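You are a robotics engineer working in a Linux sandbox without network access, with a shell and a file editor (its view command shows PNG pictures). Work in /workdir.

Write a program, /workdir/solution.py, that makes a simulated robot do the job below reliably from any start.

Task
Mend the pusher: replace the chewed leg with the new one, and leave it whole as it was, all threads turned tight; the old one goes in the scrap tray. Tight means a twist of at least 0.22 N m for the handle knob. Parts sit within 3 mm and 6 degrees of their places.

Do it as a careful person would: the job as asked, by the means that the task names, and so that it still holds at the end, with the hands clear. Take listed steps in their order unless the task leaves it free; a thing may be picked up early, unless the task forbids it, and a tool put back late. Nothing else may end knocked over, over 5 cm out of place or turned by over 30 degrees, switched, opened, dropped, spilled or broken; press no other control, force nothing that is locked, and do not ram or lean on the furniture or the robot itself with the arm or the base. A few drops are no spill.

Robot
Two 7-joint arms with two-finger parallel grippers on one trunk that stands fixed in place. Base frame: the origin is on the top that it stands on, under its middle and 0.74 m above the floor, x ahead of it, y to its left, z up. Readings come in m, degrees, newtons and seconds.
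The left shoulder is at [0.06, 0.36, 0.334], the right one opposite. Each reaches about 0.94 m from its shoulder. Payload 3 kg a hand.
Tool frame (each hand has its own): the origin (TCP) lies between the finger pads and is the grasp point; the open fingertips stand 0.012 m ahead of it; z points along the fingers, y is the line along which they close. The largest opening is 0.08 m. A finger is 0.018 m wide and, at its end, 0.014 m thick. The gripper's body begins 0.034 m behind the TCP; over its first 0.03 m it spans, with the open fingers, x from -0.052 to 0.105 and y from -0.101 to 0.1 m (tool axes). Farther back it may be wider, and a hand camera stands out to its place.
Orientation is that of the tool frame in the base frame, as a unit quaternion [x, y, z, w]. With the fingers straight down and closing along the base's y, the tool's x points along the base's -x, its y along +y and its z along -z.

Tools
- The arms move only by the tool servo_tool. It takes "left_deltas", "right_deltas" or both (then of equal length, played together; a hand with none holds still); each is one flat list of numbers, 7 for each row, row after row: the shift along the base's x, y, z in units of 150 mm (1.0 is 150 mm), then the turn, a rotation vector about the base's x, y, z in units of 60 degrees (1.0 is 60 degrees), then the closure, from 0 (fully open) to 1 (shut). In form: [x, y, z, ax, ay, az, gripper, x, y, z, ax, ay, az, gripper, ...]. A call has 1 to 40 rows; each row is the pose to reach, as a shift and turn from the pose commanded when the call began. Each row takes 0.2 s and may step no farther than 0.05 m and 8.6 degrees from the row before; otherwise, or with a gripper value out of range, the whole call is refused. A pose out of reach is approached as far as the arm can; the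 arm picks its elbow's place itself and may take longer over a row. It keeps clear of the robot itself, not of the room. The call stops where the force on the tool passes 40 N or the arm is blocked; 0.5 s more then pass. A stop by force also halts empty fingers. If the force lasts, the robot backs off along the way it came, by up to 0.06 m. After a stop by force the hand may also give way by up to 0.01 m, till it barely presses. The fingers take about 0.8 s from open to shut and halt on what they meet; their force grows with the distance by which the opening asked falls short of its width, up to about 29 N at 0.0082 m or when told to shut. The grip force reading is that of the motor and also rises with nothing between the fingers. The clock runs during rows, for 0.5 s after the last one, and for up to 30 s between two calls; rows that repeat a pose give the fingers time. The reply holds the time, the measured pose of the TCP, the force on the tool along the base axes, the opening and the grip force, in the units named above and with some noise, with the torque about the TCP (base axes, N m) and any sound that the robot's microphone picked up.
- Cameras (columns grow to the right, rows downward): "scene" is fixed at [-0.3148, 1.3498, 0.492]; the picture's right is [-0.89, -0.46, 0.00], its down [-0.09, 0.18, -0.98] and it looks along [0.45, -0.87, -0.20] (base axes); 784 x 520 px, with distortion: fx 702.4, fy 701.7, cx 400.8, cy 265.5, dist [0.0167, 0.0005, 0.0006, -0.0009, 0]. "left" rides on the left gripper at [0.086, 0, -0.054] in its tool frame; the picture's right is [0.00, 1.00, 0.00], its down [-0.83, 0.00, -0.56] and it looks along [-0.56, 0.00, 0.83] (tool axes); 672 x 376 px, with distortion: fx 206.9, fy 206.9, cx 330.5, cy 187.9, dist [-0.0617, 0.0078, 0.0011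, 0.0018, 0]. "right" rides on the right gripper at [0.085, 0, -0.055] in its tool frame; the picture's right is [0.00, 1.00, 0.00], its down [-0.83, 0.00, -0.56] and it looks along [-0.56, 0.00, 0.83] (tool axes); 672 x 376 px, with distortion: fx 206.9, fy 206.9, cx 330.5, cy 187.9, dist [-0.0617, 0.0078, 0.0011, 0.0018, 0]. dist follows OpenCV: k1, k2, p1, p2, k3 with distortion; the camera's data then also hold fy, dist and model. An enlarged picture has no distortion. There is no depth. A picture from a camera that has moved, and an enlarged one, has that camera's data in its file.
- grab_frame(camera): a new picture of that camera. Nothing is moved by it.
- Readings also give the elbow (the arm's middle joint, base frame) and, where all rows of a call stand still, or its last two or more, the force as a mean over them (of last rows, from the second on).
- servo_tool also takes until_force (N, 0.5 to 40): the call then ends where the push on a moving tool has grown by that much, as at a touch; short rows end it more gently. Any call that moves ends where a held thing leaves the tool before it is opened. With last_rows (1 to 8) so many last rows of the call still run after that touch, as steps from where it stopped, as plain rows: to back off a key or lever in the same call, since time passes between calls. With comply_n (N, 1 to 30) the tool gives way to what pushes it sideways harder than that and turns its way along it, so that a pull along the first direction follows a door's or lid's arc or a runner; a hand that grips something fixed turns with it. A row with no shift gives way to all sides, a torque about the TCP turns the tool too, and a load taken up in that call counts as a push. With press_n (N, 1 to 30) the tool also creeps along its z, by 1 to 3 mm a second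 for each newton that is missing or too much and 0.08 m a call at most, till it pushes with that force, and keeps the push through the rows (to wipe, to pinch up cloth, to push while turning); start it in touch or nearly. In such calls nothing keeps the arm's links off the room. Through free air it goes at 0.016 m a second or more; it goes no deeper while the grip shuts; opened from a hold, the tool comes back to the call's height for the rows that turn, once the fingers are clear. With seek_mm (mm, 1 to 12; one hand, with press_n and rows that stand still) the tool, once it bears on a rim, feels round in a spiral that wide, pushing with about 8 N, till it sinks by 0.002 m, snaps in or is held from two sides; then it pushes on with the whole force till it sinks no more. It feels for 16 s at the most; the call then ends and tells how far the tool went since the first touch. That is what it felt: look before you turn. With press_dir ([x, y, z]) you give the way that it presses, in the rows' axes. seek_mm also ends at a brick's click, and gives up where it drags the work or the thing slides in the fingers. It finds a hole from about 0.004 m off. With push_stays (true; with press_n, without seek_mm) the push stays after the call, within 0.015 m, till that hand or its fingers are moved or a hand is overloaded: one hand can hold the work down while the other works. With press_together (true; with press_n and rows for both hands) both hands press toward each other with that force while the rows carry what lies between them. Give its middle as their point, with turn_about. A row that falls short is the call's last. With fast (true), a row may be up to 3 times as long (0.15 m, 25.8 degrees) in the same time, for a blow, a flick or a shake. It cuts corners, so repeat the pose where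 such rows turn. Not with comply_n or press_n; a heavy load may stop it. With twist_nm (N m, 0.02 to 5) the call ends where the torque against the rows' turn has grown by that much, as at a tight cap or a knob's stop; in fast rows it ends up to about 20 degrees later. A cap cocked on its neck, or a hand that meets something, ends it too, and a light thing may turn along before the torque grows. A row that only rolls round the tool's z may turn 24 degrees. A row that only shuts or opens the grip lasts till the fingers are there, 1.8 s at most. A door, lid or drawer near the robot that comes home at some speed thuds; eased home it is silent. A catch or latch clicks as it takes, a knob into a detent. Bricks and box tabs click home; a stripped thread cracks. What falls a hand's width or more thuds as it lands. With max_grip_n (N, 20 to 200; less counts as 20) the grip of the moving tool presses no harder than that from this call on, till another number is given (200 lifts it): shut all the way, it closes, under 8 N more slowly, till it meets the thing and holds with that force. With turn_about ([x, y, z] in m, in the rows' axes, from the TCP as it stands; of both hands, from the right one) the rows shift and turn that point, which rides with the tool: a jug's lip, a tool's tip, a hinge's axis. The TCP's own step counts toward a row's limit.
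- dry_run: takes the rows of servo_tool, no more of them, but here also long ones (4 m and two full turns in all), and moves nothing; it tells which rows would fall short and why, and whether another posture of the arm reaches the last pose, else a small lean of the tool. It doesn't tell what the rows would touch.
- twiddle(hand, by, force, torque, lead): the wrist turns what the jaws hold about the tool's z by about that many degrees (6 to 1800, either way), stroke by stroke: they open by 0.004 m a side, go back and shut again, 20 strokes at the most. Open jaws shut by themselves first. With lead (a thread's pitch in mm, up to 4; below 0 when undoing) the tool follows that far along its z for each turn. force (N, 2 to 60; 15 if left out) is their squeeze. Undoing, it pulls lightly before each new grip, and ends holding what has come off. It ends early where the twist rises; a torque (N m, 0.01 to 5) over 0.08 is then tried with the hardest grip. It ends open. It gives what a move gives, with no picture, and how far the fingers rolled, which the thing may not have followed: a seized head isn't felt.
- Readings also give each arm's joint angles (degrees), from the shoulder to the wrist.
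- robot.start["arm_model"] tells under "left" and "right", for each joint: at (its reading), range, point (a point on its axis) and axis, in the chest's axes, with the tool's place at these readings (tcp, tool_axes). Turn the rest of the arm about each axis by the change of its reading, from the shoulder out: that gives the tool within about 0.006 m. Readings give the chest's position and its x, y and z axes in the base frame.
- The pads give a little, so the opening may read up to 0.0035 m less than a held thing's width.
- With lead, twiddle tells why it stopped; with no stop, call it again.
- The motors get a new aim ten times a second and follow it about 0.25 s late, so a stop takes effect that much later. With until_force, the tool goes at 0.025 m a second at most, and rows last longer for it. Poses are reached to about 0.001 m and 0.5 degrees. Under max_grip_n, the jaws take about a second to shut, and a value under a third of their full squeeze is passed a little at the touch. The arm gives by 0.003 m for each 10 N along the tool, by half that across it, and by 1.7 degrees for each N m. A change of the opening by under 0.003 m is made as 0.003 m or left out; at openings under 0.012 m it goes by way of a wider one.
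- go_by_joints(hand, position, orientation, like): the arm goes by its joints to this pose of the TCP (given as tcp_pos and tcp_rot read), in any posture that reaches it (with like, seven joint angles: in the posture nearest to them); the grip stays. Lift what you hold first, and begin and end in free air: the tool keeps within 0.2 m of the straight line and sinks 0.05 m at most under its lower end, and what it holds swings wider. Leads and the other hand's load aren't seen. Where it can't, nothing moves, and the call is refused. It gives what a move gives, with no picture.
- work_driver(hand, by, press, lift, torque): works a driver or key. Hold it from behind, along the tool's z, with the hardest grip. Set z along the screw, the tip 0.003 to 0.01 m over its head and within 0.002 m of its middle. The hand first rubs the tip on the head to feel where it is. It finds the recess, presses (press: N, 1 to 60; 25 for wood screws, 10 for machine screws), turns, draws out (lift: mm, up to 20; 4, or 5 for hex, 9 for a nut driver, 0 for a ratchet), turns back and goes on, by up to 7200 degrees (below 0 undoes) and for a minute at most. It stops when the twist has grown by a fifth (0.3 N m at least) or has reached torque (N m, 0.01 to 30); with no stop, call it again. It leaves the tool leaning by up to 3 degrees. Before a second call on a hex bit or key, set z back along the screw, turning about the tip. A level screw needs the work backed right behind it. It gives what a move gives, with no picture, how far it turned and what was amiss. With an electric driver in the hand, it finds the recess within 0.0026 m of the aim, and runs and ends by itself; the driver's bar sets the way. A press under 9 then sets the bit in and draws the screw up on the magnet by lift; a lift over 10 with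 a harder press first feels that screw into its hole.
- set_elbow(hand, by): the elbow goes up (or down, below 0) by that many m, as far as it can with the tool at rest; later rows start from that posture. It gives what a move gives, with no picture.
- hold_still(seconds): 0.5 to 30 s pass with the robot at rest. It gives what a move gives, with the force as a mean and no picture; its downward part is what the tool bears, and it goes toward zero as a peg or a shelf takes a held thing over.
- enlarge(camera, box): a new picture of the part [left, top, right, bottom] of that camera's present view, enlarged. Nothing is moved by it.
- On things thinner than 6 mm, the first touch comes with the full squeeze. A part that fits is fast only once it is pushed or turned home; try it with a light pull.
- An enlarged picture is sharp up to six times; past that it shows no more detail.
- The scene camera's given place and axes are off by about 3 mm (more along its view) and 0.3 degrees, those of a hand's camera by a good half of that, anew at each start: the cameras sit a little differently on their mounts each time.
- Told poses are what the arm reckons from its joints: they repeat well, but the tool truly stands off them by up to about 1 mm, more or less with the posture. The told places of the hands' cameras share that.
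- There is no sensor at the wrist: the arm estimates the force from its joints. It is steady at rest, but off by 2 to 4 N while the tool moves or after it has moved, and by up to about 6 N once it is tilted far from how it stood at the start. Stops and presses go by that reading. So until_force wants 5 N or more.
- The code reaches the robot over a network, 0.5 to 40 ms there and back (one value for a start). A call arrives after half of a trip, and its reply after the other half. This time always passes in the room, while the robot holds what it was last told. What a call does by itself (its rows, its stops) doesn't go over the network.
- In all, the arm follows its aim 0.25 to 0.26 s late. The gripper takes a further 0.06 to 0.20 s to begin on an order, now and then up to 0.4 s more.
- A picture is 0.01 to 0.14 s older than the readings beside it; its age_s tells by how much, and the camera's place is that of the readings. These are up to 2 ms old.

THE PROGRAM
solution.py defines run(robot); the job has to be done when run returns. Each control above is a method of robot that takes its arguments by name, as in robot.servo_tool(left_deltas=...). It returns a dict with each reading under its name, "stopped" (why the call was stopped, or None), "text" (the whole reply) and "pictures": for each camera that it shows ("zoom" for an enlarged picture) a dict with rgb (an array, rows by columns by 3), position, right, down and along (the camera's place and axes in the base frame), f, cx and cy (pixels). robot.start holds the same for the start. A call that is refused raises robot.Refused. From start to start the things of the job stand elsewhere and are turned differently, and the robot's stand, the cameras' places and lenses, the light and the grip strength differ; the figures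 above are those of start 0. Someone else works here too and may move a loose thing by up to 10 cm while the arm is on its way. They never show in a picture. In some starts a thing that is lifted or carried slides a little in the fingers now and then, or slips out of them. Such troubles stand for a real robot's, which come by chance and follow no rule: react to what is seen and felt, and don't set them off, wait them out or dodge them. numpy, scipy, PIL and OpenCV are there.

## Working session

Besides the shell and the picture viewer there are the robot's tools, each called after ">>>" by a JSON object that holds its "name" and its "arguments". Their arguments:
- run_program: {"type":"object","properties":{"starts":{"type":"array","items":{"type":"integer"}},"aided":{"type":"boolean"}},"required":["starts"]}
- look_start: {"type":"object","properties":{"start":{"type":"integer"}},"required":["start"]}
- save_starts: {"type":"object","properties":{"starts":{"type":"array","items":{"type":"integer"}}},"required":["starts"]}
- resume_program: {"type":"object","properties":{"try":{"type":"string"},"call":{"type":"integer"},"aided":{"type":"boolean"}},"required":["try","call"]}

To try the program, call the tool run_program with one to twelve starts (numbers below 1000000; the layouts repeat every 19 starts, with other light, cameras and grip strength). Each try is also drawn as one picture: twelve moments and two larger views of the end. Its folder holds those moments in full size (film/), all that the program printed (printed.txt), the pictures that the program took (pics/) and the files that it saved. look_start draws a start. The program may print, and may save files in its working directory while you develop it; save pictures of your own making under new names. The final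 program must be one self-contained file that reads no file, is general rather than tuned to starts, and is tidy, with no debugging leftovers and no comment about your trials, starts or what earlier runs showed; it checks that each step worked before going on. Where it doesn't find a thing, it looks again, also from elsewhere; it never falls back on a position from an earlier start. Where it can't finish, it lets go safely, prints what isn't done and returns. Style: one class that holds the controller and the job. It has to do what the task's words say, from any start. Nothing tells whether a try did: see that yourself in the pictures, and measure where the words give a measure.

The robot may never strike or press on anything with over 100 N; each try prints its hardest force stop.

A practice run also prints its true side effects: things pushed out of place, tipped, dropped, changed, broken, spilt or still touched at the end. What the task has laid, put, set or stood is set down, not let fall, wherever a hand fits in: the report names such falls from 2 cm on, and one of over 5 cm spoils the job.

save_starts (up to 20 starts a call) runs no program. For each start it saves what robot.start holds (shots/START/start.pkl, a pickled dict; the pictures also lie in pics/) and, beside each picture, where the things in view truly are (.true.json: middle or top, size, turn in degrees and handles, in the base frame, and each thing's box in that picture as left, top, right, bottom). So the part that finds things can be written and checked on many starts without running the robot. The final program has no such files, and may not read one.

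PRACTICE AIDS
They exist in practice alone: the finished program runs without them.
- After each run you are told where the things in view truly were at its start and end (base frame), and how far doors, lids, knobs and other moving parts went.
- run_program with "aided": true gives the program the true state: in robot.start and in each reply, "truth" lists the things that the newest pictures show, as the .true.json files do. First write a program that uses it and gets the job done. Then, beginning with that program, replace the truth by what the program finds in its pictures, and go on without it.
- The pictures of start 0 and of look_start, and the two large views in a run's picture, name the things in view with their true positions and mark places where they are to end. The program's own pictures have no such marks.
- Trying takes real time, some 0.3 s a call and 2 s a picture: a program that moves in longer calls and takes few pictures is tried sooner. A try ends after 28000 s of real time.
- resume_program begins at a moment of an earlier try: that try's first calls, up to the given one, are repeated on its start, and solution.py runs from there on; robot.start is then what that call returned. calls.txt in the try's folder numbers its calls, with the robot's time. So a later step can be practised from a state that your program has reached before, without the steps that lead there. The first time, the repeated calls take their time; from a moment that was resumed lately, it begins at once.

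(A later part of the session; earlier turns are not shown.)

```bash
cd /workdir && sed -n 1,480p src/c_job.py
```

```text
KNOBS = ("first knob", "second knob")
BARS = ("riser", "handle")
# How each thing is taken: the TCP's height over its foot and offsets along it, its width between
# the pads, the jaws' opening, and the height over its seat from which it is put in.
GRIPS = {
    "sole": SimpleNamespace(z=0.12, offsets=(0.0,), width=0.022, opening=0.05, entry=0.0),
    "handle": SimpleNamespace(z=0.066, offsets=(0.027,), width=0.022, opening=0.05, entry=0.03),
    "riser": SimpleNamespace(z=0.029, offsets=(0.034,), width=0.03, opening=0.05, entry=0.056),
    **dict.fromkeys(("old leg", "new leg"), SimpleNamespace(
        z=0.0435, offsets=(0.022, 0.045, 0.065, 0.085), width=0.013, opening=0.031, entry=0.035)),
    **dict.fromkeys(KNOBS, SimpleNamespace(
        z=0.026, offsets=(0.0,), width=0.033, opening=0.046, entry=0.02))}

# Leeway of a fit along and about a thing's own axes, in m and radians.
STANDING = (0.02, 0.02, 0.0007, 0.002, 0.002, 0.3)
IN_HAND = (0.004, 0.0007, 0.002, 0.005, 0.03, 0.005)
KNOB_IN_HAND = (0.003, 0.003, 0.001, 0.005, 0.005, 0.5)
SEATED = (0.002, 0.002, 0.004, 0.002, 0.02, 0.02)
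KNOB_SEATED = (0.0005, 0.0005, 0.005, 0.002, 0.002, 0.5)
MOUNT = (0.0015, 0.0015, 0.0015, 0.003, 0.003, 0.003)
SURE, LIKELY = 0.5, 0.33  # shares of a thing's edges that a picture has to bear out

PITCH = 0.00125
THREAD = 2150  # degrees from a knob's seat to the end of its thread
SWING = 54  # degrees that the hand can turn each way before its body meets the handle
TURNING_HEIGHT = 0.0225  # of the TCP over a knob's foot: the pads cover its whole head
TIGHT = 0.45  # N m, with the margin that the coarse torque reading calls for

# The underside of a hand with its fingers down, from the TCP.
UNDERSIDE = np.array(
    [(x, y, -0.034) for x in (-0.025, 0, 0.025) for y in np.linspace(-0.1, 0.1, 11)]
    + [(x, y, -0.045) for x in (-0.052, 0.05, 0.075, 0.105) for y in (-0.018, 0.018)]
    + [(0, y, 0.012) for y in np.linspace(-0.036, 0.036, 7)])


def grip_on(name, yaw, along):
    """The tool's pose in the frame of a thing that it takes."""
    return frame(yaw=yaw) @ frame(x=along, z=GRIPS[name].z) @ DOWN


def upright(pose):
    return frame(*pose[:2, 3], 0, heading(pose))


def raised(pose, height):
    return frame(z=height) @ pose


def helix(pose, degrees, step, pitch):
    """Poses that turn a downward tool counterclockwise from above, rising by pitch each turn."""
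    turns = np.linspace(0, degrees, int(np.ceil(abs(degrees) / step)) + 1)[1:]
    return [pose @ frame(z=-pitch * turn / 360, yaw=-turn) for turn in turns]


def heights_under(heights, poses, points):
    """By how much a height map stands above the points, at each of the poses."""
    world = points @ np.swapaxes(poses[:, :3, :3], 1, 2) + poses[:, None, :3, 3]
    i = np.clip(np.round((world[..., 0] - MAP_X[0]) / CELL), 0, len(MAP_X) - 1).astype(int)
    j = np.clip(np.round((world[..., 1] - MAP_Y[0]) / CELL), 0, len(MAP_Y) - 1).astype(int)
    return heights[i, j] - world[..., 2]


def widened(heights, margin):
    size = 2 * round(margin / CELL) + 1
    return cv2.dilate(heights, cv2.getStructuringElement(cv2.MORPH_ELLIPSE, (size, size)))


def crowding(heights, poses, points):
    """A cost for each pose: 10 or more where the points would touch, less where they come near."""
    cost = np.zeros(len(poses))
    for margin, weight in ((0.005, 10), (0.015, 1.5), (0.03, 0.3)):
        hits = heights_under(widened(heights, margin), poses, points) > 0.003
        cost += weight * (hits.any(axis=1) + 3 * hits.mean(axis=1))
    return cost


def cheapest_path(first, last, cost):
    """Close-set (x, y, angle) from first to last, bowed so that cost(paths) comes out least."""
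    def paths(bows, count):
        share = np.linspace(0, 1, count)[:, None]
        return first + share * (last - first) + np.sin(np.pi * share * (1, 2, 3)) @ bows

    noise = np.random.default_rng(0).standard_normal((7, 150, 3, 3))
    elite, spread = np.zeros((1, 3, 3)), np.outer((1, 0.5, 0.3), (0.13, 0.13, 40))
    for draw in noise * np.linspace(0.2, 1.4, 150)[:, None, None]:
        trials = np.concatenate([elite, elite.mean(axis=0) + spread * draw])
        elite = trials[np.argsort(cost(paths(trials, 40)))[:12]]
        spread = 0.3 * spread + elite.std(axis=0)
    return paths(elite[0], 120)


class PusherMender:
    """Takes the pusher apart, swaps its leg and puts it together again, one hand at a time."""

    def __init__(self, robot):
        self.robot = robot
        self.state = robot.start
        self.base = {h: np.array(robot.start["arm_model"][h]["point"][0][:2]) for h in HANDS}
        self.aim = {hand: self.tool(hand) for hand in HANDS}
        self.opening = dict.fromkeys(HANDS, 0.08)
        self.mount = dict.fromkeys(HANDS, np.eye(4))
        self.parked = set()
        self.hand = "left"
        # Each known thing rests on a holder (None for the table, a hand, or the sole) at a pose.
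        self.holder, self.local = {}, {}
        self.taken = np.eye(4)  # the load's pose in the tool frame when the fingers closed
        self.unwound = dict.fromkeys(KNOBS, 0.0)  # degrees from the seat
        self.axis = np.zeros(2)  # where the hand turns a knob
        self.lost = set()
        self.setbacks = []  # the hands that met them, in the present step
        self.bare = np.zeros(GRID.shape[:2], bool)
        self.clutter = np.zeros(GRID.shape[:2], np.float32)

    # ---- What is where

    def tool(self, hand):
        pose = frame(*self.state[hand + "_tcp_pos"])
        pose[:3, :3] = Rotation.from_quat(self.state[hand + "_tcp_rot"]).as_matrix()
        return pose

    def reading(self, name):
        return self.state[f"{self.hand}_{name}"]

    def pose(self, name):
        if name is None:
            return np.eye(4)
        if name in HANDS:
            return self.tool(name)
        return self.pose(self.holder[name]) @ self.local[name]

    def put(self, name, holder, pose):
        self.holder[name], self.local[name] = holder, np.linalg.inv(self.pose(holder)) @ pose

    def held(self):
        return next((name for name in self.holder if self.holder[name] == self.hand), None)

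    def root(self, name):
        return "sole" if self.holder[name] == "sole" else name

    def group(self, name):
        return [name] + [part for part in self.holder if self.holder[part] == name]

    def model(self, name):
        """A thing and what rides on it, as (shape, pose) in its own frame."""
        return [(SHAPES[part], np.eye(4) if part == name else self.local[part])
                for part in self.group(name)]

    def scene(self, without=()):
        return [(SHAPES[name], self.pose(name)) for name in self.holder if name not in without]

    def footprint(self, name):
        """Points all over the underside of a thing, in its own frame."""
        points = []
        for shape, pose in self.model(name):
            for piece in shape:
                corners = carry(pose, piece.corners)
                xs, ys = (np.linspace(a, b, int((b - a) / 0.016) + 2)
                          for a, b in zip(corners.min(axis=0)[:2], corners.max(axis=0)))
                points += [(x, y, 0) for x in xs for y in ys]
        points = np.array(points)
        outermost = points[np.argsort(-np.linalg.norm(points * (0.1, 1, 0), axis=1))]
        return outermost[np.unique(np.round(outermost / 0.012), axis=0, return_index=True)[1]]

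    def heights(self, without=(), robot=True):
        """A height map of all that stands on the table."""
        heights = self.clutter.copy()
        for shape, pose in self.scene([*without, *(self.group(self.held()) if self.held() else ())]):
            for piece in shape:
                corners = carry(pose, piece.corners)
                cells = np.round((corners[:, 1::-1] - (MAP_Y[0], MAP_X[0])) / CELL).astype(np.int32)
                heights = np.maximum(heights, cv2.fillConvexPoly(
                    np.zeros_like(heights), cv2.convexHull(cells), corners[:, 2].max()))
        return np.where(robot & self.robot_cells(0), np.float32(0.6), heights)

    def robot_cells(self, margin):
        """The map's cells under the arms' feet and the post between them."""
        discs = [(self.base[hand], 0.095) for hand in HANDS] + [((0, 0), 0.055)]
        return np.any([np.linalg.norm(GRID[..., :2] - centre, axis=-1) < radius + margin
                       for centre, radius in discs], axis=0)

    # ---- Moving

    def bearing(self, hand, xy):
        away = self.base[hand] - xy
        return np.degrees(np.arctan2(away[..., 1], away[..., 0]))

    def wrist(self, hand, poses):
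        """The last joint's angle at tool poses with the fingers down."""
        return wrap(SIDE[hand] * (heading(poses) - self.bearing(hand, poses[..., :2, 3])), -225)

    def with_wrist(self, hand, x, y, z, wrist):
        bearing = self.bearing(hand, np.stack([x, y], axis=-1))
        return frame(x, y, z, bearing + SIDE[hand] * wrist) @ DOWN

    def strain(self, hand, poses):
        """A cost for each tool pose: 10 or more where the arm is at or past its limits."""
        reach, other, post = (np.linalg.norm(poses[:, :2, 3] - centre, axis=1)
                              for centre in (self.base[hand], self.base[HANDS[hand == "left"]], 0))
        return (np.interp(reach, (0, 0.265, 0.28, 0.3, 0.34, 0.38, 0.42, 0.68, 0.75, 0.79, 1.2),
                          (99, 30, 9, 4, 2.5, 0.8, 0, 0.3, 2, 30, 99))
                + np.interp(other, (0, 0.17, 0.21, 0.25, 0.3), (99, 30, 4, 1, 0))
                + np.interp(post, (0, 0.1, 0.125, 0.17, 0.22), (99, 30, 3, 0.7, 0))
                + np.interp(poses[:, 0, 3], (-0.3, 0, 0.07), (99, 10, 0))
                + np.interp(self.wrist(hand, poses), (-208, -198, -175, 75, 105, 117),
                            (30, 1.5, 0, 0, 1.5, 30)))

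    def rows_along(self, path, start, goal, step):
        """Poses along a path, a servo row apart, whose lean goes over from start's to goal's."""
        moves = np.diff(path, axis=0)
        cost = np.maximum(np.linalg.norm(moves[:, :3], axis=1) / step, abs(moves[:, 3]) / 7.8)
        leans = [offset(frame(yaw=heading(end)) @ DOWN, end) * [0, 0, 0, 1, 1, 1]
                 for end in (start, goal)]
        cost = np.r_[0, np.cumsum(cost + 1e-6)]
        count = int(np.ceil(cost[-1] + np.degrees(np.linalg.norm(leans[1] - leans[0])) / 3))
        return [frame(*(np.interp(share * cost[-1], cost, axis) for axis in path.T)) @ DOWN
                @ nudge(leans[0] + share * (leans[1] - leans[0]))
                for share in np.arange(1, count + 1) / count]

    def straight(self, start, goal, step=0.04):
        turn = wrap(heading(goal) - heading(start))
        path = np.array([[*start[:3, 3], heading(start)], [*goal[:3, 3], heading(start) + turn]])
        return self.rows_along(path, start, goal, step)

    def route(self, start, goal, load=None, grip=None):
        """Poses from start to goal, round or over what is in the way; a load is carried low."""
        hand, points, floor = self.hand, UNDERSIDE, min(0.16, max(start[2, 3], goal[2, 3]))
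        if load:
            points = np.vstack([points, carry(np.linalg.inv(grip), self.footprint(load))])
            floor = points[:, 2].max()
        heights = self.heights(self.group(load) if load else (), robot=False)
        wide, robot = widened(heights, 0.02), np.float32(self.robot_cells(0.01))

        def lay_out(paths):
            poses = self.with_wrist(hand, *paths[..., :2].reshape(-1, 2).T, 0, paths[..., 2].ravel())
            yaw = np.unwrap(heading(poses).reshape(paths.shape[:-1]), period=360)
            steps = np.hypot(np.linalg.norm(np.diff(paths[..., :2], axis=-2), axis=-1),
                             0.002 * np.diff(yaw))
            return poses, yaw, steps

        def cost(paths):
            poses, yaw, steps = lay_out(paths)
            climb = np.maximum(heights_under(wide, poses, points).max(axis=1) - floor, 0)
            bumps = (heights_under(robot, poses, points) > 0.5).sum(axis=1)
            rate = 1 + self.strain(hand, poses) + (40 if load else 5) * climb + 4 * bumps
            rate = rate.reshape(yaw.shape)
            return ((rate[:, 1:] + rate[:, :-1]) * steps).sum(axis=1) + 99 * (
                abs(paths[..., 2] + 45).max(axis=1) > 170)

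        path = cheapest_path(*(np.r_[end[:2, 3], self.wrist(hand, end)] for end in (start, goal)), cost)
        poses, yaw, steps = lay_out(path)
        way = np.r_[0, np.cumsum(steps)]
        need = np.where(np.minimum(way, way[-1] - way) < 0.03,
                        *(heights_under(level, poses, points).max(axis=1) + margin
                          for level, margin in ((widened(heights, 0.005), 0.008), (wide, 0.016))))
        need = np.maximum(need, floor)
        need[[0, -1]] = np.maximum(need[[0, -1]], (start[2, 3], goal[2, 3]))
        z = (need - (1.2 if load else 0.6) * abs(way[:, None] - way)).max(axis=1)
        path = np.vstack([[*start[:3, 3], yaw[0]], np.column_stack([path[:, :2], z, yaw]),
                          [*goal[:3, 3], yaw[-1]]])
        return self.rows_along(path, start, goal, 0.03 if load else 0.045)

    def deltas(self, poses, openings):
        aim, rows, turn = self.aim[self.hand], [], np.zeros(3)
        for pose, opening in zip(poses, openings):
            short = Rotation.from_matrix(pose[:3, :3] @ aim[:3, :3].T).as_rotvec(degrees=True)
            long = short * (1 - 360 / max(np.linalg.norm(short), 1e-9))
            turn = min((short, long), key=lambda way: np.linalg.norm(way - turn) - 1e-3 * (way is short))
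            rows += [*(pose[:3, 3] - aim[:3, 3]) / 0.15, *turn / 60, 1 - opening / 0.08]
        return {self.hand + "_deltas": [float(value) for value in rows]}

    def reachable(self, poses):
        poses = poses[::-int(np.ceil(len(poses) / 40))][::-1]
        try:
            reply = self.robot.dry_run(**self.deltas(poses, [0.05] * len(poses)))
        except self.robot.Refused:
            return False
        return "fall short" not in reply["text"]

    def servo(self, poses, openings=None, **options):
        """Run the working hand through poses. True if a stop asked for in options ended that."""
        hand, load = self.hand, self.held()
        openings = openings or [self.opening[hand]] * len(poses)
        self.parked.discard(hand)
        for first in range(0, len(poses), 40):
            rows = slice(first, first + 40)
            self.state = self.robot.servo_tool(**self.deltas(poses[rows], openings[rows]), **options)
            self.opening[hand] = openings[rows][-1]
            aim, tool = poses[rows][-1], self.tool(hand)
            error = offset(aim, tool)
            astray = np.linalg.norm(error[:3]) > 0.004 or np.linalg.norm(error[3:]) > 0.05
            known = not (astray or self.state["stopped"] or "press_n" in options)
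            self.aim[hand] = aim @ nudge(0.25 * error) if known else tool
            if load and self.reading("finger_gap") < GRIPS[load].width - 0.0055:
                self.put(load, None, frame(*tool[:2, 3], 0, heading(self.pose(load))))
                raise RuntimeError(f"the {load} slipped out of the fingers")
            if options and self.state["stopped"]:
                return True
            if not known and not options:
                raise RuntimeError(f"the {hand} hand was stopped: {self.state['stopped']}")
        return False

    def move(self, goal, step=0.04, **options):
        return self.servo(self.straight(self.aim[self.hand], goal, step), **options)

    def travel(self, goal):
        load = self.held()
        poses = self.route(self.aim[self.hand], goal, load, load and np.linalg.inv(self.local[load]))
        if not self.reachable(poses):
            raise RuntimeError(f"the {self.hand} hand has no way to {goal[:3, 3].round(2)}")
        self.servo(poses)

    def set_jaws(self, opening):
        self.servo([self.aim[self.hand]], [opening])

    def use(self, hand):
        """Make this the working hand, with the other one out of its way."""
        self.hand = HANDS[hand == "left"]
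        self.park()
        self.hand = hand

    def park(self):
        if self.hand not in self.parked:
            x, y = self.base[self.hand] + (0.22, SIDE[self.hand] * 0.43)
            self.rise(0.2)
            self.travel(self.with_wrist(self.hand, x, y, 0.4, -45))
            self.parked.add(self.hand)

    def rise(self, height):
        aim = self.aim[self.hand]
        if aim[2, 3] < height:
            self.move(raised(aim, height - aim[2, 3]))

    def untwist(self):
        """With the tool at rest in free air, bring a strayed elbow back into line with it."""
        hand, aim, joints = self.hand, self.aim[self.hand], self.reading("joint angles")
        if abs(joints[2]) > 25:
            like = [-SIDE[hand] * wrap(self.bearing(hand, aim[:2, 3]) + 180),
                    joints[1] * np.cos(np.radians(joints[2])), 0, joints[3], 0,
                    joints[5] * np.cos(np.radians(joints[4])), self.wrist(hand, aim)]
            with suppress(self.robot.Refused):
                self.state = self.robot.go_by_joints(
                    hand=hand, position=aim[:3, 3].tolist(), like=[float(angle) for angle in like],
                    orientation=Rotation.from_matrix(aim[:3, :3]).as_quat().tolist())
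                self.aim[hand] = self.tool(hand)

    # ---- Looking

    def look(self):
        picture = self.robot.grab_frame(camera=self.hand)["pictures"][self.hand]
        return make_view(picture, self.tool(self.hand), self.reading("finger_gap"),
                         self.mount[self.hand])

    def best_fit(self, views, name, guesses, slack, reaches):
        """Fit a thing from each guess; gives the best pose and how well it is borne out."""
        scene, others = self.model(name), self.scene(self.group(name))
        return max((fit(views, scene, others, guess, slack, reaches)[:2] for guess in guesses),
                   key=lambda result: result[1])

    def variants(self, name, pose):
        """The turns of a pose that only a close fit can tell apart."""
        if name in KNOBS:
            return [pose @ frame(yaw=yaw) for yaw in (0, 24, -24)]
        return [pose, pose @ frame(yaw=180)] if name in ("old leg", "new leg") else [pose]

    def seek(self, views, name, radius):
        """Search the views for a thing on the table, this far round where it was."""
        last = self.pose(name)
        others = self.scene(self.group(name))
        low = np.maximum(last[:2, 3] - radius, (-0.06, -0.55))
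        high = np.minimum(last[:2, 3] + radius, (0.7, 0.5))
        yaws = heading(last) + (np.arange(-36, 36, 18) if name in KNOBS else np.arange(-90, 90, 5))
        places = search([masked(view, others, 1) for view in views], self.model(name),
                        low, high, yaws, 3)
        pose, support = self.best_fit(views, name, [guess for place in places for guess in
                                                    self.variants(name, place)], STANDING, (9, 5, 3, 2))
        if support > LIKELY:
            self.put(name, None, pose)
        return support > LIKELY

    def find(self, name, view, leeway=0.015):
        """Bring a standing thing's pose up to date; it is a setback if the thing has moved far."""
        last = upright(self.pose(name))
        pose, support = self.best_fit([view], name, self.variants(name, last), STANDING, (8, 4, 2, 2))
        if support > (SURE if self.shift(name, last, pose) > 0.004 else LIKELY):
            self.put(name, None, pose)
        elif not self.seek([view], name, 0.12):
            self.lost.add(name)
            raise RuntimeError(f"the {name} is out of sight")
        if self.shift(name, last, self.pose(name)) > leeway:
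            raise RuntimeError(f"the {name} is not where it was")

    def shift(self, name, before, after):
        """How far a thing's farthest moved point has gone between two standing poses."""
        step = offset(before, after)
        return np.linalg.norm(step[:2]) + (0 if name in KNOBS else 0.1 * abs(step[5]))

    def hunt(self):
        """Look over the whole workplace for what has got lost."""
        views = self.overview()
        self.lost = {name for name in sorted(self.lost) if not self.seek(views, name, 1.0)}
        if self.lost:
            raise RuntimeError(f"the {min(self.lost)} is nowhere to be seen")

    def peek(self, name, goal):
        """Look past the load at the thing that it is to go into, from beside its goal."""
        load = self.held()
        above = raised(goal, 0.1 - goal[2, 3]) @ np.linalg.inv(self.taken)
        poses = np.array([above @ frame(0.035, y) for y in (0.06, -0.06)])
        heights = self.heights()
        cost = (self.effort(self.hand, poses, heights)
                + crowding(heights, poses @ self.taken, self.footprint(load)))
        self.travel(poses[cost.argmin()])
        view = self.look()
        self.see_in_hand(load, view)
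        self.find(name, view)

    def views_round(self, pose):
        """Three near views from all sides, taken above the nearest spot that the arm has room at."""
        spots = GRID[::2, ::2, :2].reshape(-1, 2)
        cost = (20 * np.linalg.norm(spots - pose[:2, 3], axis=1) + 99 * (spots[:, 0] > 0.42)
                + self.strain(self.hand, self.with_wrist(self.hand, *spots.T, 0, -45)))
        views = []
        for wrist in (-165, -45, 70):
            self.travel(self.with_wrist(self.hand, *spots[cost.argmin()], 0.21, wrist))
            views.append(self.look())
        return views

    def overview(self):
        """High views of the whole workplace by the working hand."""
        views = []
        self.rise(0.25)
        for y, yaw in ((0.19, 90), (0.19, 0), (-0.17, 0), (-0.17, -90)):
            self.travel(frame(0.38, SIDE[self.hand] * y, 0.36, SIDE[self.hand] * yaw) @ DOWN)
            views.append(self.look())
        return views

    def survey(self):
        """Find the pusher, the tray and the new leg, and map what else is on the table."""
        for self.hand in HANDS:
            self.rise(0.38)
        outer, inner = sorted(HANDS, key=lambda hand: -SIDE[hand] * self.aim[hand][1, 3])
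        self.hand = inner
        self.move(frame(0.45, SIDE[inner] * 0.15, 0.38, heading(self.aim[inner])) @ DOWN)
        self.use(inner)
        views = self.overview()
        for name in ("sole", "tray", "new leg"):
            self.put(name, None, frame(0.3))
            if name == "sole":
                for part in SEATS.keys() - {"sole", "new leg"}:
                    self.holder[part], self.local[part] = "sole", SEATS[part]
            if not self.seek(views, name, 1.0):
                self.use(outer if self.hand == inner else inner)
                views = self.overview()
                if not self.seek(views, name, 1.0):
                    raise RuntimeError(f"the {name} is nowhere to be seen")
        self.map_table(views)

    def map_table(self, views):
        """Mark the bare table, and take all else as a slope that may rise away from the robot."""
        match, seen = evidence([masked(view, self.scene(), 3) for view in views], GRID, TABLE)
        beside = widened(np.float32(top_view(self.scene(), MAP_X, MAP_Y)[0]), 0.05) > 0
        bare = (match * seen > 0.5).any(axis=0) | (beside & ~seen.any(axis=0))
        self.bare = ndimage.binary_opening(ndimage.binary_closing(bare), iterations=2)
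        row = np.arange(len(MAP_X))[:, None]
        last_bare = np.maximum.accumulate(np.where(self.bare, row, -1), axis=0)
        slope = np.minimum(0.012 + 1.5 * CELL * (row - last_bare), 0.28)
        self.clutter = np.float32(slope * (~self.bare & (last_bare >= 0) & ~self.robot_cells(0.05)))

    def calibrate(self):
        """Find the hand camera's true seat from three views of the pusher round one spot."""
        views = self.views_round(self.pose("sole"))
        self.find("sole", views[0])
        pose, support, mount = fit(views, self.model("sole"), self.scene(self.group("sole")),
                                   upright(self.pose("sole")), STANDING, (6, 3, 2, 2), MOUNT)
        if support < SURE:
            raise RuntimeError("the views of the pusher do not agree")
        self.mount[self.hand] = self.mount[self.hand] @ mount
        scars = [self.scars(views, pose @ SEATS[leg]) for leg in ("old leg", "good leg")]
        self.put("sole", None, pose)
```

```bash
cd /workdir && sed -n 481,940p src/c_job.py
```

```text
        if scars[1] > scars[0]:
            self.put("sole", None, pose @ frame(yaw=180))
            for knob in KNOBS:
                self.local[knob] = self.local[knob] @ frame(yaw=180)

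    def scars(self, views, leg):
        """The share of a leg's top that the saw has marked black."""
        points = carry(leg, np.array([(x, 0.002 * y, 0.043) for x in np.arange(-0.085, 0.085, 0.001)
                                      for y in (-1, 1)]))
        match, seen = evidence(views, points[None], ORANGE)
        for shown, view in zip(seen, views):
            eye = view.camera[:3, 3]
            shown &= cast(self.scene(), eye, points - eye)[0] > 0.97
        return (seen & (match < 0.3)).sum() / max(seen.sum(), 1)

    def see_in_hand(self, name, view):
        """Fit the held thing, which may have slid or tipped between the pads."""
        tool, slack = self.tool(self.hand), KNOB_IN_HAND if name in KNOBS else IN_HAND
        guesses = self.variants(name, tool @ self.taken)[:3 if name in KNOBS else 1]
        pose, support = self.best_fit([view], name, guesses, slack, (10, 5, 3, 2))
        if support < SURE:
            guesses = [tool @ nudge([x, 0, z, 0, lean, 0]) @ self.taken for x in (-0.012, 0, 0.012)
                       for z in (0, 0.004) for lean in (-0.12, 0, 0.12)]
            pose, support = self.best_fit([view], name, guesses, slack, (20, 10, 5, 3, 2))
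        if support < LIKELY:
            raise RuntimeError(f"the {name} does not sit well in the hand")
        self.put(name, self.hand, pose)

    def see_seated(self, name, view):
        """Fit a part where it sits on the sole; gives its step from its proper seat."""
        seat = self.pose("sole") @ SEATS[name]
        guesses = self.variants(name, self.pose(name)) if name in KNOBS else [seat]
        pose, support = self.best_fit([view], name, guesses,
                                      KNOB_SEATED if name in KNOBS else SEATED, (8, 4, 2, 2))
        if support < LIKELY:
            raise RuntimeError(f"the {name} is not on the pusher")
        self.put(name, "sole", pose)
        return offset(seat, pose)

    def check_seated(self, name):
        view = self.look()
        self.find("sole", view, leeway=1.0)
        return self.see_seated(name, view)

    # ---- Choosing

    def free_spots(self, name):
        """Places on the bare table for a thing, with a cost for each."""
        heights = np.maximum(self.heights(self.group(name)), np.float32(0.02) * ~self.bare)
        spots = GRID[::4, ::4][widened(heights, 0.025)[::4, ::4] == 0]
        turns = np.array([0]) if name in KNOBS else np.arange(-180, 180, 15)
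        here = self.pose(name)
        poses = frame(spots[:, :1], spots[:, 1:2], 0, heading(here) + turns).reshape(-1, 4, 4)
        cost = crowding(heights, poses, self.footprint(name)) + np.tile(0.003 * abs(turns), len(spots))
        cost += 3 * np.linalg.norm(poses[:, :2, 3] - here[:2, 3], axis=1)
        cost += heights_under(widened(np.float32(~self.bare), 0.08), poses, np.zeros((1, 3)))[:, 0]
        cost += np.interp(np.linalg.norm(poses[:, :2, 3], axis=1), (0.15, 0.21, 0.26), (8, 1, 0))
        elbow_room = 0.175 if name == "handle" else 0.075
        for other in {"sole", "tray", "new leg"} - {name}:
            distance = np.linalg.norm(poses[:, :2, 3] - self.pose(other)[:2, 3], axis=1)
            cost += 40 * np.maximum(elbow_room - distance, 0)
        return poses, cost

    def choose(self, name, goals, costs, onto=None):
        """The easiest hand, grip and goal for moving a thing, or None if there is no way."""
        offsets = GRIPS[name].offsets[:1 if onto == "sole" else None]
        if self.held():
            grips = [(self.hand, np.linalg.inv(self.local[name]), 0)]
            if onto == "sole" and not self.well_held(name):
                return None
        else:
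            here = self.heights(self.group(self.root(name)))
            grips = [(hand, grip_on(name, yaw, along), 25 * along + self.reluctance(hand))
                     for hand in HANDS for along in offsets
                     for yaw in range(0, 360, 18 if name in KNOBS else 180)]
            grips = [(hand, grip, cost + self.effort(hand, (self.pose(name) @ grip)[None], here)[0])
                     for hand, grip, cost in grips]
            grips = sorted(grips, key=lambda option: option[2])[:12]
        there = self.heights(self.group(name) + (self.group(onto) if onto else []))
        keep = np.argsort(costs)[:2500]
        goals, costs, options = goals[keep], costs[keep], []
        for hand, grip, cost in grips:
            total = cost + costs + self.effort(hand, goals @ grip, there)
            options += [(total[i] + 2 * rank, hand, grip, goals[i])
                        for rank, i in enumerate(np.argsort(total)[:4])]
        for cost, hand, grip, goal in sorted(options, key=lambda option: option[0])[:16]:
            if cost < 25:
                self.use(hand)
                if self.reachable(self.errand(name, grip, goal)):
                    return SimpleNamespace(grip=grip, goal=goal, cost=cost)
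        return None

    def reluctance(self, hand):
        """The cost of changing hands, and of a hand's setbacks in the present step."""
        return 0.7 * (hand != self.hand) + 3 * max(self.setbacks.count(hand) - 1, 0)

    def well_held(self, name):
        """Whether the load hangs level and near its middle, as it must for a close fit."""
        local = self.local[name]
        return abs(local[0, 3]) < GRIPS[name].offsets[0] + 0.012 and -local[2, 2] > np.cos(0.06)

    def effort(self, hand, poses, heights):
        return self.strain(hand, poses) + crowding(heights, poses, UNDERSIDE)

    def errand(self, name, grip, goal):
        """The poses that the working hand would pass in bringing a thing to a goal."""
        start, poses = self.aim[self.hand], []
        if not self.held():
            take = self.pose(name) @ grip
            poses, start = self.route(start, raised(take, 0.07)) + [take] * 3, raised(take, 0.05)
        return poses + self.route(start, raised(goal @ grip, 0.04), name, grip) + [goal @ grip]

    # ---- Taking and putting

    def pick(self, name, grip):
        """Look at a thing from just above, take it and lift it clear."""
        style, root = GRIPS[name], self.root(name)
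        self.opening[self.hand] = 0.08
        self.travel(raised(self.pose(name) @ grip, 0.07))
        self.untwist()
        view, before = self.look(), self.pose(name)
        self.find(root, view)
        if root != name:
            self.see_seated(name, view)
        if name == "old leg" and root != name and self.scars([view], self.pose(name)) < 0.05:
            raise RuntimeError("this leg shows no saw marks")
        pose = self.pose(name)
        pose = frame(*pose[:3, 3], heading(before if name in KNOBS else pose))
        self.opening[self.hand] = style.opening
        self.move(raised(pose @ grip, 0.025))
        if self.move(pose @ grip, 0.005, until_force=9):
            raise RuntimeError(f"the fingers landed on the {name}")
        self.grasp(name)
        self.take(name, np.linalg.inv(grip) @ frame(yaw=heading(self.pose(name)) - heading(pose)))
        self.move(raised(self.aim[self.hand], style.entry if root != name else 0.012), 0.008)
        self.see_in_hand(name, self.look())

    def take(self, name, local):
        self.holder[name], self.local[name], self.taken = self.hand, local, local

    def grasp(self, name):
        self.set_jaws(0)
        self.check_gap(name)

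    def check_gap(self, name):
        if abs(self.reading("finger_gap") - GRIPS[name].width) > 0.004:
            raise RuntimeError(f"the fingers missed the {name}")

    def lower(self, goal):
        """Go down until the load bears on something; gives how far short of the goal that is."""
        self.move(raised(goal, 0.006), 0.004, until_force=7) or self.move(
            raised(goal, -0.005), 0.002, until_force=7)
        return self.tool(self.hand)[2, 3] - goal[2, 3]

    def release(self, name, holder, pose):
        self.put(name, holder, pose)
        self.set_jaws(GRIPS[name].opening)
        self.move(raised(self.aim[self.hand], 0.07))
        self.opening[self.hand] = 0.08

    def set_down(self, name, goal, onto=None):
        """Stand the held thing on the table, or in the tray."""
        if onto:
            within = np.linalg.inv(self.pose(onto)) @ goal
            self.peek(onto, goal)
            goal = upright(self.pose(onto)) @ within
        tool = goal @ np.linalg.inv(self.local[name])
        self.travel(raised(tool, 0.04 if onto else 0.015))
        if abs(self.lower(tool)) > 0.006:
            raise RuntimeError(f"the {name} did not come to stand")
        self.release(name, None, goal)

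    def insert(self, name, goal):
        """Line the held part up with its seat by eye and slide it down into it."""
        style = GRIPS[name]
        within = np.linalg.inv(self.pose("sole")) @ goal
        for shift in ((0, 0), (0, 0), (0, -1), (1, 0), (-1, 0), (0, 1), (1.5, -1), (-1.5, -1)):
            if name in BARS:
                self.peek("sole", self.pose("sole") @ within)
            self.travel(raised(self.seat_pose(name, within, shift), style.entry + 0.004))
            for _ in range(3):
                view = self.look()
                self.see_in_hand(name, view)
                if not self.well_held(name):
                    raise RuntimeError(f"the {name} has shifted in the fingers")
                if name not in BARS:
                    self.find("sole", view)
                goal = self.seat_pose(name, within, shift)
                step = offset(self.tool(self.hand), raised(goal, style.entry))
                self.move(raised(goal, style.entry), 0.01)
                if np.linalg.norm(step[:2]) + 0.1 * np.linalg.norm(step[3:]) < 0.003:
                    break
            if abs(self.lower(raised(goal, 0.008 * (name in KNOBS)))) < 0.003:
                return
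            self.move(raised(goal, style.entry), 0.01)
        raise RuntimeError(f"the {name} does not go in")

    def seat_pose(self, name, within, shift):
        """The tool pose that puts the held part on its seat, or so many mm beside it."""
        seat = upright(self.pose("sole")) @ frame(*0.001 * np.array(shift)) @ within
        if name not in KNOBS:
            return seat @ np.linalg.inv(self.local[name])
        level = frame(yaw=heading(self.aim[self.hand])) @ DOWN
        return frame(*seat[:3, 3] - carry(level, self.local[name][:3, 3])) @ level

    def bring(self, name, aims, onto=None):
        """Take a thing for one of the goals that aims() gives, if need be by way of the table."""
        for _ in range(3):
            if not self.held():
                plan = self.choose(name, *aims(), onto) or self.choose(name, *self.relay_spots(name))
                if not plan:
                    raise RuntimeError(f"no hand reaches the {name}")
                self.pick(name, plan.grip)
            plan = self.choose(name, *aims(), onto)
            if plan:
                return plan.goal
            self.unload()
        raise RuntimeError(f"there is no way to bring the {name} to its place")

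    def relay_spots(self, name):
        """Free places that both hands reach."""
        poses, cost = self.free_spots(name)
        for hand in HANDS:
            reach = np.linalg.norm(poses[:, :2, 3] - self.base[hand], axis=1)
            cost += np.interp(reach, (0.28, 0.36, 0.62, 0.75), (3, 0, 0, 3))
        return poses, cost

    def unload(self):
        name = self.held()
        plan = self.choose(name, *self.turned(name, *self.relay_spots(name)))
        if not plan:
            raise RuntimeError(f"there is no room for the {name}")
        self.set_down(name, plan.goal)

    def turned(self, name, poses, costs):
        """Goals for a knob in every turn, since any will do; other goals as they are."""
        if name not in KNOBS:
            return poses, costs
        turns = np.arange(-180, 180, 30)[:, None]
        return (frame(*poses[:, :3, 3].T, heading(self.pose(name)) + turns).reshape(-1, 4, 4),
                (costs + 0.002 * abs(turns)).ravel())

    # ---- Knobs

    def knob_plans(self, knob, soles, heights):
        """For each hand and facing: its cost of working on a knob, at each pose of the sole."""
        outward = soles @ SEATS[knob] @ frame(z=TURNING_HEIGHT, yaw=180 * (knob == KNOBS[0]))
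        return {(hand, facing): 0.5 * (facing == 180) + np.max(
            [self.effort(hand, outward @ frame(yaw=facing + yaw) @ DOWN, heights)
             for yaw in np.linspace(-SWING, SWING, 7)], axis=0) for hand in HANDS for facing in (0, 180)}

    def over_knob(self, knob, turn):
        """The tool pose for turning a knob, so many degrees from the camera pointing outward."""
        z = SEATS[knob][2, 3] + TURNING_HEIGHT + PITCH * np.clip(self.unwound[knob], 0, THREAD) / 360
        return frame(*self.axis, z, heading(self.pose("sole")) + 180 * (knob == KNOBS[0]) + turn) @ DOWN

    def stud(self, knob):
        return (self.pose("sole") @ SEATS[knob])[:2, 3]

    def see_knob(self, knob, leeway):
        """Look at a knob on the pusher; where its height belies the count of turns, trust that."""
        seen = 360 * self.check_seated(knob)[2] / PITCH
        if np.linalg.norm(self.stud(knob) - self.axis) > leeway:
            raise RuntimeError("the pusher has shifted")
        if abs(seen - min(self.unwound[knob], THREAD)) > 900:
            self.unwound[knob] = np.clip(seen, 0, THREAD)

    def reach_knob(self, knob):
        """Bring the open fingers of a hand down round a knob; gives the hand's facing."""
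        self.axis = self.stud(knob)
        plans = self.knob_plans(knob, self.pose("sole")[None], self.heights(self.group("sole")))
        for hand, facing in sorted(plans, key=lambda key: plans[key][0] + self.reluctance(key[0])):
            self.use(hand)
            hover = raised(self.over_knob(knob, facing), 0.06)
            swing = [self.over_knob(knob, facing + yaw) for yaw in (0, SWING, 0, -SWING)]
            if self.reachable(self.route(self.aim[hand], hover)[::-3][::-1] + swing):
                break
        else:
            raise RuntimeError(f"no hand reaches the {knob}")
        self.opening[hand] = 0.08
        self.travel(hover)
        self.untwist()
        self.see_knob(knob, 0.015)
        self.axis = self.stud(knob)
        self.opening[hand] = GRIPS[knob].opening
        self.move(raised(self.over_knob(knob, facing), 0.025))
        if self.move(self.over_knob(knob, facing), 0.005, until_force=9):
            raise RuntimeError(f"the fingers landed on the {knob}")
        return facing

    def stroke(self, knob, facing, sense):
        """Take hold of a knob and turn it as far as the hand can. True if it resisted hard."""
        # A lobe has to point straight at one of the pads, or the grip would squeeze the knob out.
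        lobe = heading(self.pose(knob)) + 90 - heading(self.over_knob(knob, facing - SWING * sense))
        skip = max(0, (sense * lobe + 6) % 36 - 6)
        aim, start = self.aim[self.hand], self.over_knob(knob, facing - (SWING - skip) * sense)
        level = frame(*start[:3, 3], heading(aim)) @ DOWN
        rows = self.straight(aim, level) + helix(level, wrap(heading(start) - heading(aim)), 22, 0)
        self.servo(rows + rows[-1:], [GRIPS[knob].opening] * len(rows) + [0])
        self.check_gap(knob)
        if self.unwound[knob] < (200 if sense < 0 else 100):
            turned, resisted = self.firm_turn(knob, sense)
        else:
            turned, resisted = 2 * SWING - skip, False
            self.servo(helix(start, turned * sense, 22, PITCH))
        self.unwound[knob] += turned * sense
        self.local[knob] = self.local[knob] @ frame(z=PITCH * turned * sense / 360, yaw=turned * sense)
        return resisted

    def let_go(self, knob):
        if not self.opening[self.hand]:
            self.set_jaws(GRIPS[knob].opening)
        self.see_knob(knob, 0.007)

    def firm_turn(self, knob, sense):
        """Turn the held knob by one lobe while pressing the pusher onto the table to hold it.

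        The press slants toward the pusher's middle, so that the far end grips the table too.
        """
        start, inward = self.aim[self.hand], self.pose("sole")[:2, 3] - self.stud(knob)
        press = {"press_n": float(min(18, 0.56 * self.reading("grip_force"))),
                 "press_dir": [*(0.27 * inward / np.linalg.norm(inward)).tolist(), -0.96]}
        self.servo([start] * 6, **press)
        aim, stop = self.aim[self.hand], {"twist_nm": TIGHT} if sense < 0 else {}
        stopped = self.servo(helix(aim, 72 * sense, 4, 0), **press, **stop)
        end = self.tool(self.hand)
        # The press leaves the arm's aim some way below the tool, so this lift may come out short.
        with suppress(RuntimeError):
            self.servo([end, raised(end, 0.008)], [GRIPS[knob].opening] * 2)
        self.aim[self.hand] = self.tool(self.hand)
        if start[2, 3] - end[2, 3] > 0.005:
            raise RuntimeError(f"the {knob} slid between the pads")
        return abs(wrap(heading(end) - heading(aim))), stopped

    def unscrew(self, knob):
        facing = self.reach_knob(knob)
        for _ in range(36):
            self.stroke(knob, facing, 1)
            if self.unwound[knob] > THREAD + 150:
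                self.take(knob, np.linalg.inv(frame(z=TURNING_HEIGHT) @ DOWN))
                self.move(raised(self.aim[self.hand], GRIPS[knob].entry), 0.005)
                self.see_in_hand(knob, self.look())
                return
            self.let_go(knob)
        raise RuntimeError(f"the {knob} does not come off")

    def tighten(self, knob):
        """Screw a knob down until it has three times resisted hard and is seen to turn no farther."""
        facing, stalls = self.reach_knob(knob), 0
        for _ in range(40):
            before = heading(self.local[knob])
            stalls = stalls + 1 if self.stroke(knob, facing, -1) else 0
            self.let_go(knob)
            gain = abs((heading(self.local[knob]) - before + 36) % 72 - 36)
            if stalls > 4 or stalls > 2 and gain < 7:
                self.move(raised(self.aim[self.hand], 0.06))
                if self.unwound[knob] > 300:
                    raise RuntimeError(f"the {knob} has jammed above its seat")
                return
        raise RuntimeError(f"the {knob} does not come tight")

    # ---- The job

    def sites(self):
        """Places for the pusher near its own, with the cost of the knob work at each."""
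        here = self.pose("sole")
        steps = np.arange(-0.16, 0.161, 0.02)
        moves = np.array([(x, y, yaw) for x in steps for y in steps for yaw in range(-90, 91, 15)])
        poses = frame(*(here[:2, 3] + moves[:, :2]).T, 0, heading(here) + moves[:, 2])
        heights = self.heights(self.group("sole"))
        work = sum(np.min(list(self.knob_plans(knob, poses, heights).values()), axis=0) for knob in KNOBS)
        room = crowding(np.maximum(heights, np.float32(0.02) * ~self.bare), poses, self.footprint("sole"))
        return poses, work + room + 8 * np.linalg.norm(moves * [1, 1, 0.0015], axis=1)

    def cramped(self):
        """Whether a knob stands where no hand can work on it with ease."""
        heights = self.heights(self.group("sole"))
        return any(min(self.knob_plans(knob, self.pose("sole")[None], heights).values())[0] > 4
                   for knob in KNOBS)

    def move_pusher(self, aims):
        self.set_down("sole", self.bring("sole", aims))

    def take_off(self, name):
        """Take a part off the pusher and stand it on the table."""
        if name in KNOBS and self.holder[name] == "sole":
            self.unscrew(name)
        if self.holder[name]:
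            self.set_down(name, self.bring(name, lambda: self.turned(name, *self.free_spots(name))))

    def scrap(self, name):
        def aims():
            steps = np.array([(x, y) for x in (0, -0.012, 0.012) for y in (0, -0.01, 0.01)])
            return (np.array([self.pose("tray") @ frame(x, y, 0.004, yaw) @ frame(y=-0.005)
                              for yaw in (0, 180) for x, y in steps]),
                    np.tile(60 * np.linalg.norm(steps, axis=1), 2))
        self.set_down(name, self.bring(name, aims, "tray"), "tray")

    def assemble(self, name):
        def aims():
            flips = (0, 180) if name in BARS else (0,)
            poses = np.array([self.pose("sole") @ SEATS[name] @ frame(yaw=yaw) for yaw in flips])
            return self.turned(name, poses, np.array(flips) / 180.0)
        if self.holder[name] != "sole":
            self.insert(name, self.bring(name, aims, "sole"))
            seat = self.pose("sole") @ SEATS[name]
            if name in KNOBS:
                self.unwound[name] = THREAD
                seat = raised(seat, PITCH * THREAD / 360)
            self.release(name, "sole", seat)
        if name in KNOBS:
            self.tighten(name)
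        elif np.linalg.norm(self.check_seated(name)[:3]) > 0.0028:
            raise RuntimeError(f"the {name} is not right down in its seat")

    def attempt(self, step, *arguments):
        """Do a step; after a setback, get the hand free and try it afresh."""
        for left in range(5, -1, -1):
            try:
                return step(*arguments)
            except RuntimeError as setback:
                print(f"{step.__name__} {' '.join(map(str, arguments))}: {setback}")
                if not left:
                    raise
                self.recover()

    def recover(self):
        """Get the hand up into free air, and the arm back into its natural posture."""
        if not self.held() and self.opening[self.hand] < 0.03:
            self.set_jaws(0.046)
        with suppress(RuntimeError):
            self.rise(0.2)
        self.untwist()
        with suppress(RuntimeError):
            if self.lost and self.held():
                self.unload()
            if self.lost:
                self.hunt()

    def mend(self):
        self.survey()
        for hand in (self.hand, HANDS[self.hand == "left"]):
            self.use(hand)
            self.attempt(self.calibrate)
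        home = None
        if self.cramped():
            home = self.pose("sole")
            self.attempt(self.move_pusher, self.sites)
        for name in (*KNOBS, "handle", "riser"):
            self.attempt(self.take_off, name)
        self.attempt(self.scrap, "old leg")
        for name in ("new leg", "riser", "handle", *KNOBS[::-1]):
            self.attempt(self.assemble, name)
        if home is not None:
            self.attempt(self.move_pusher, lambda: (home[None], np.zeros(1)))
        self.park()


def run(robot):
    PusherMender(robot).mend()
```

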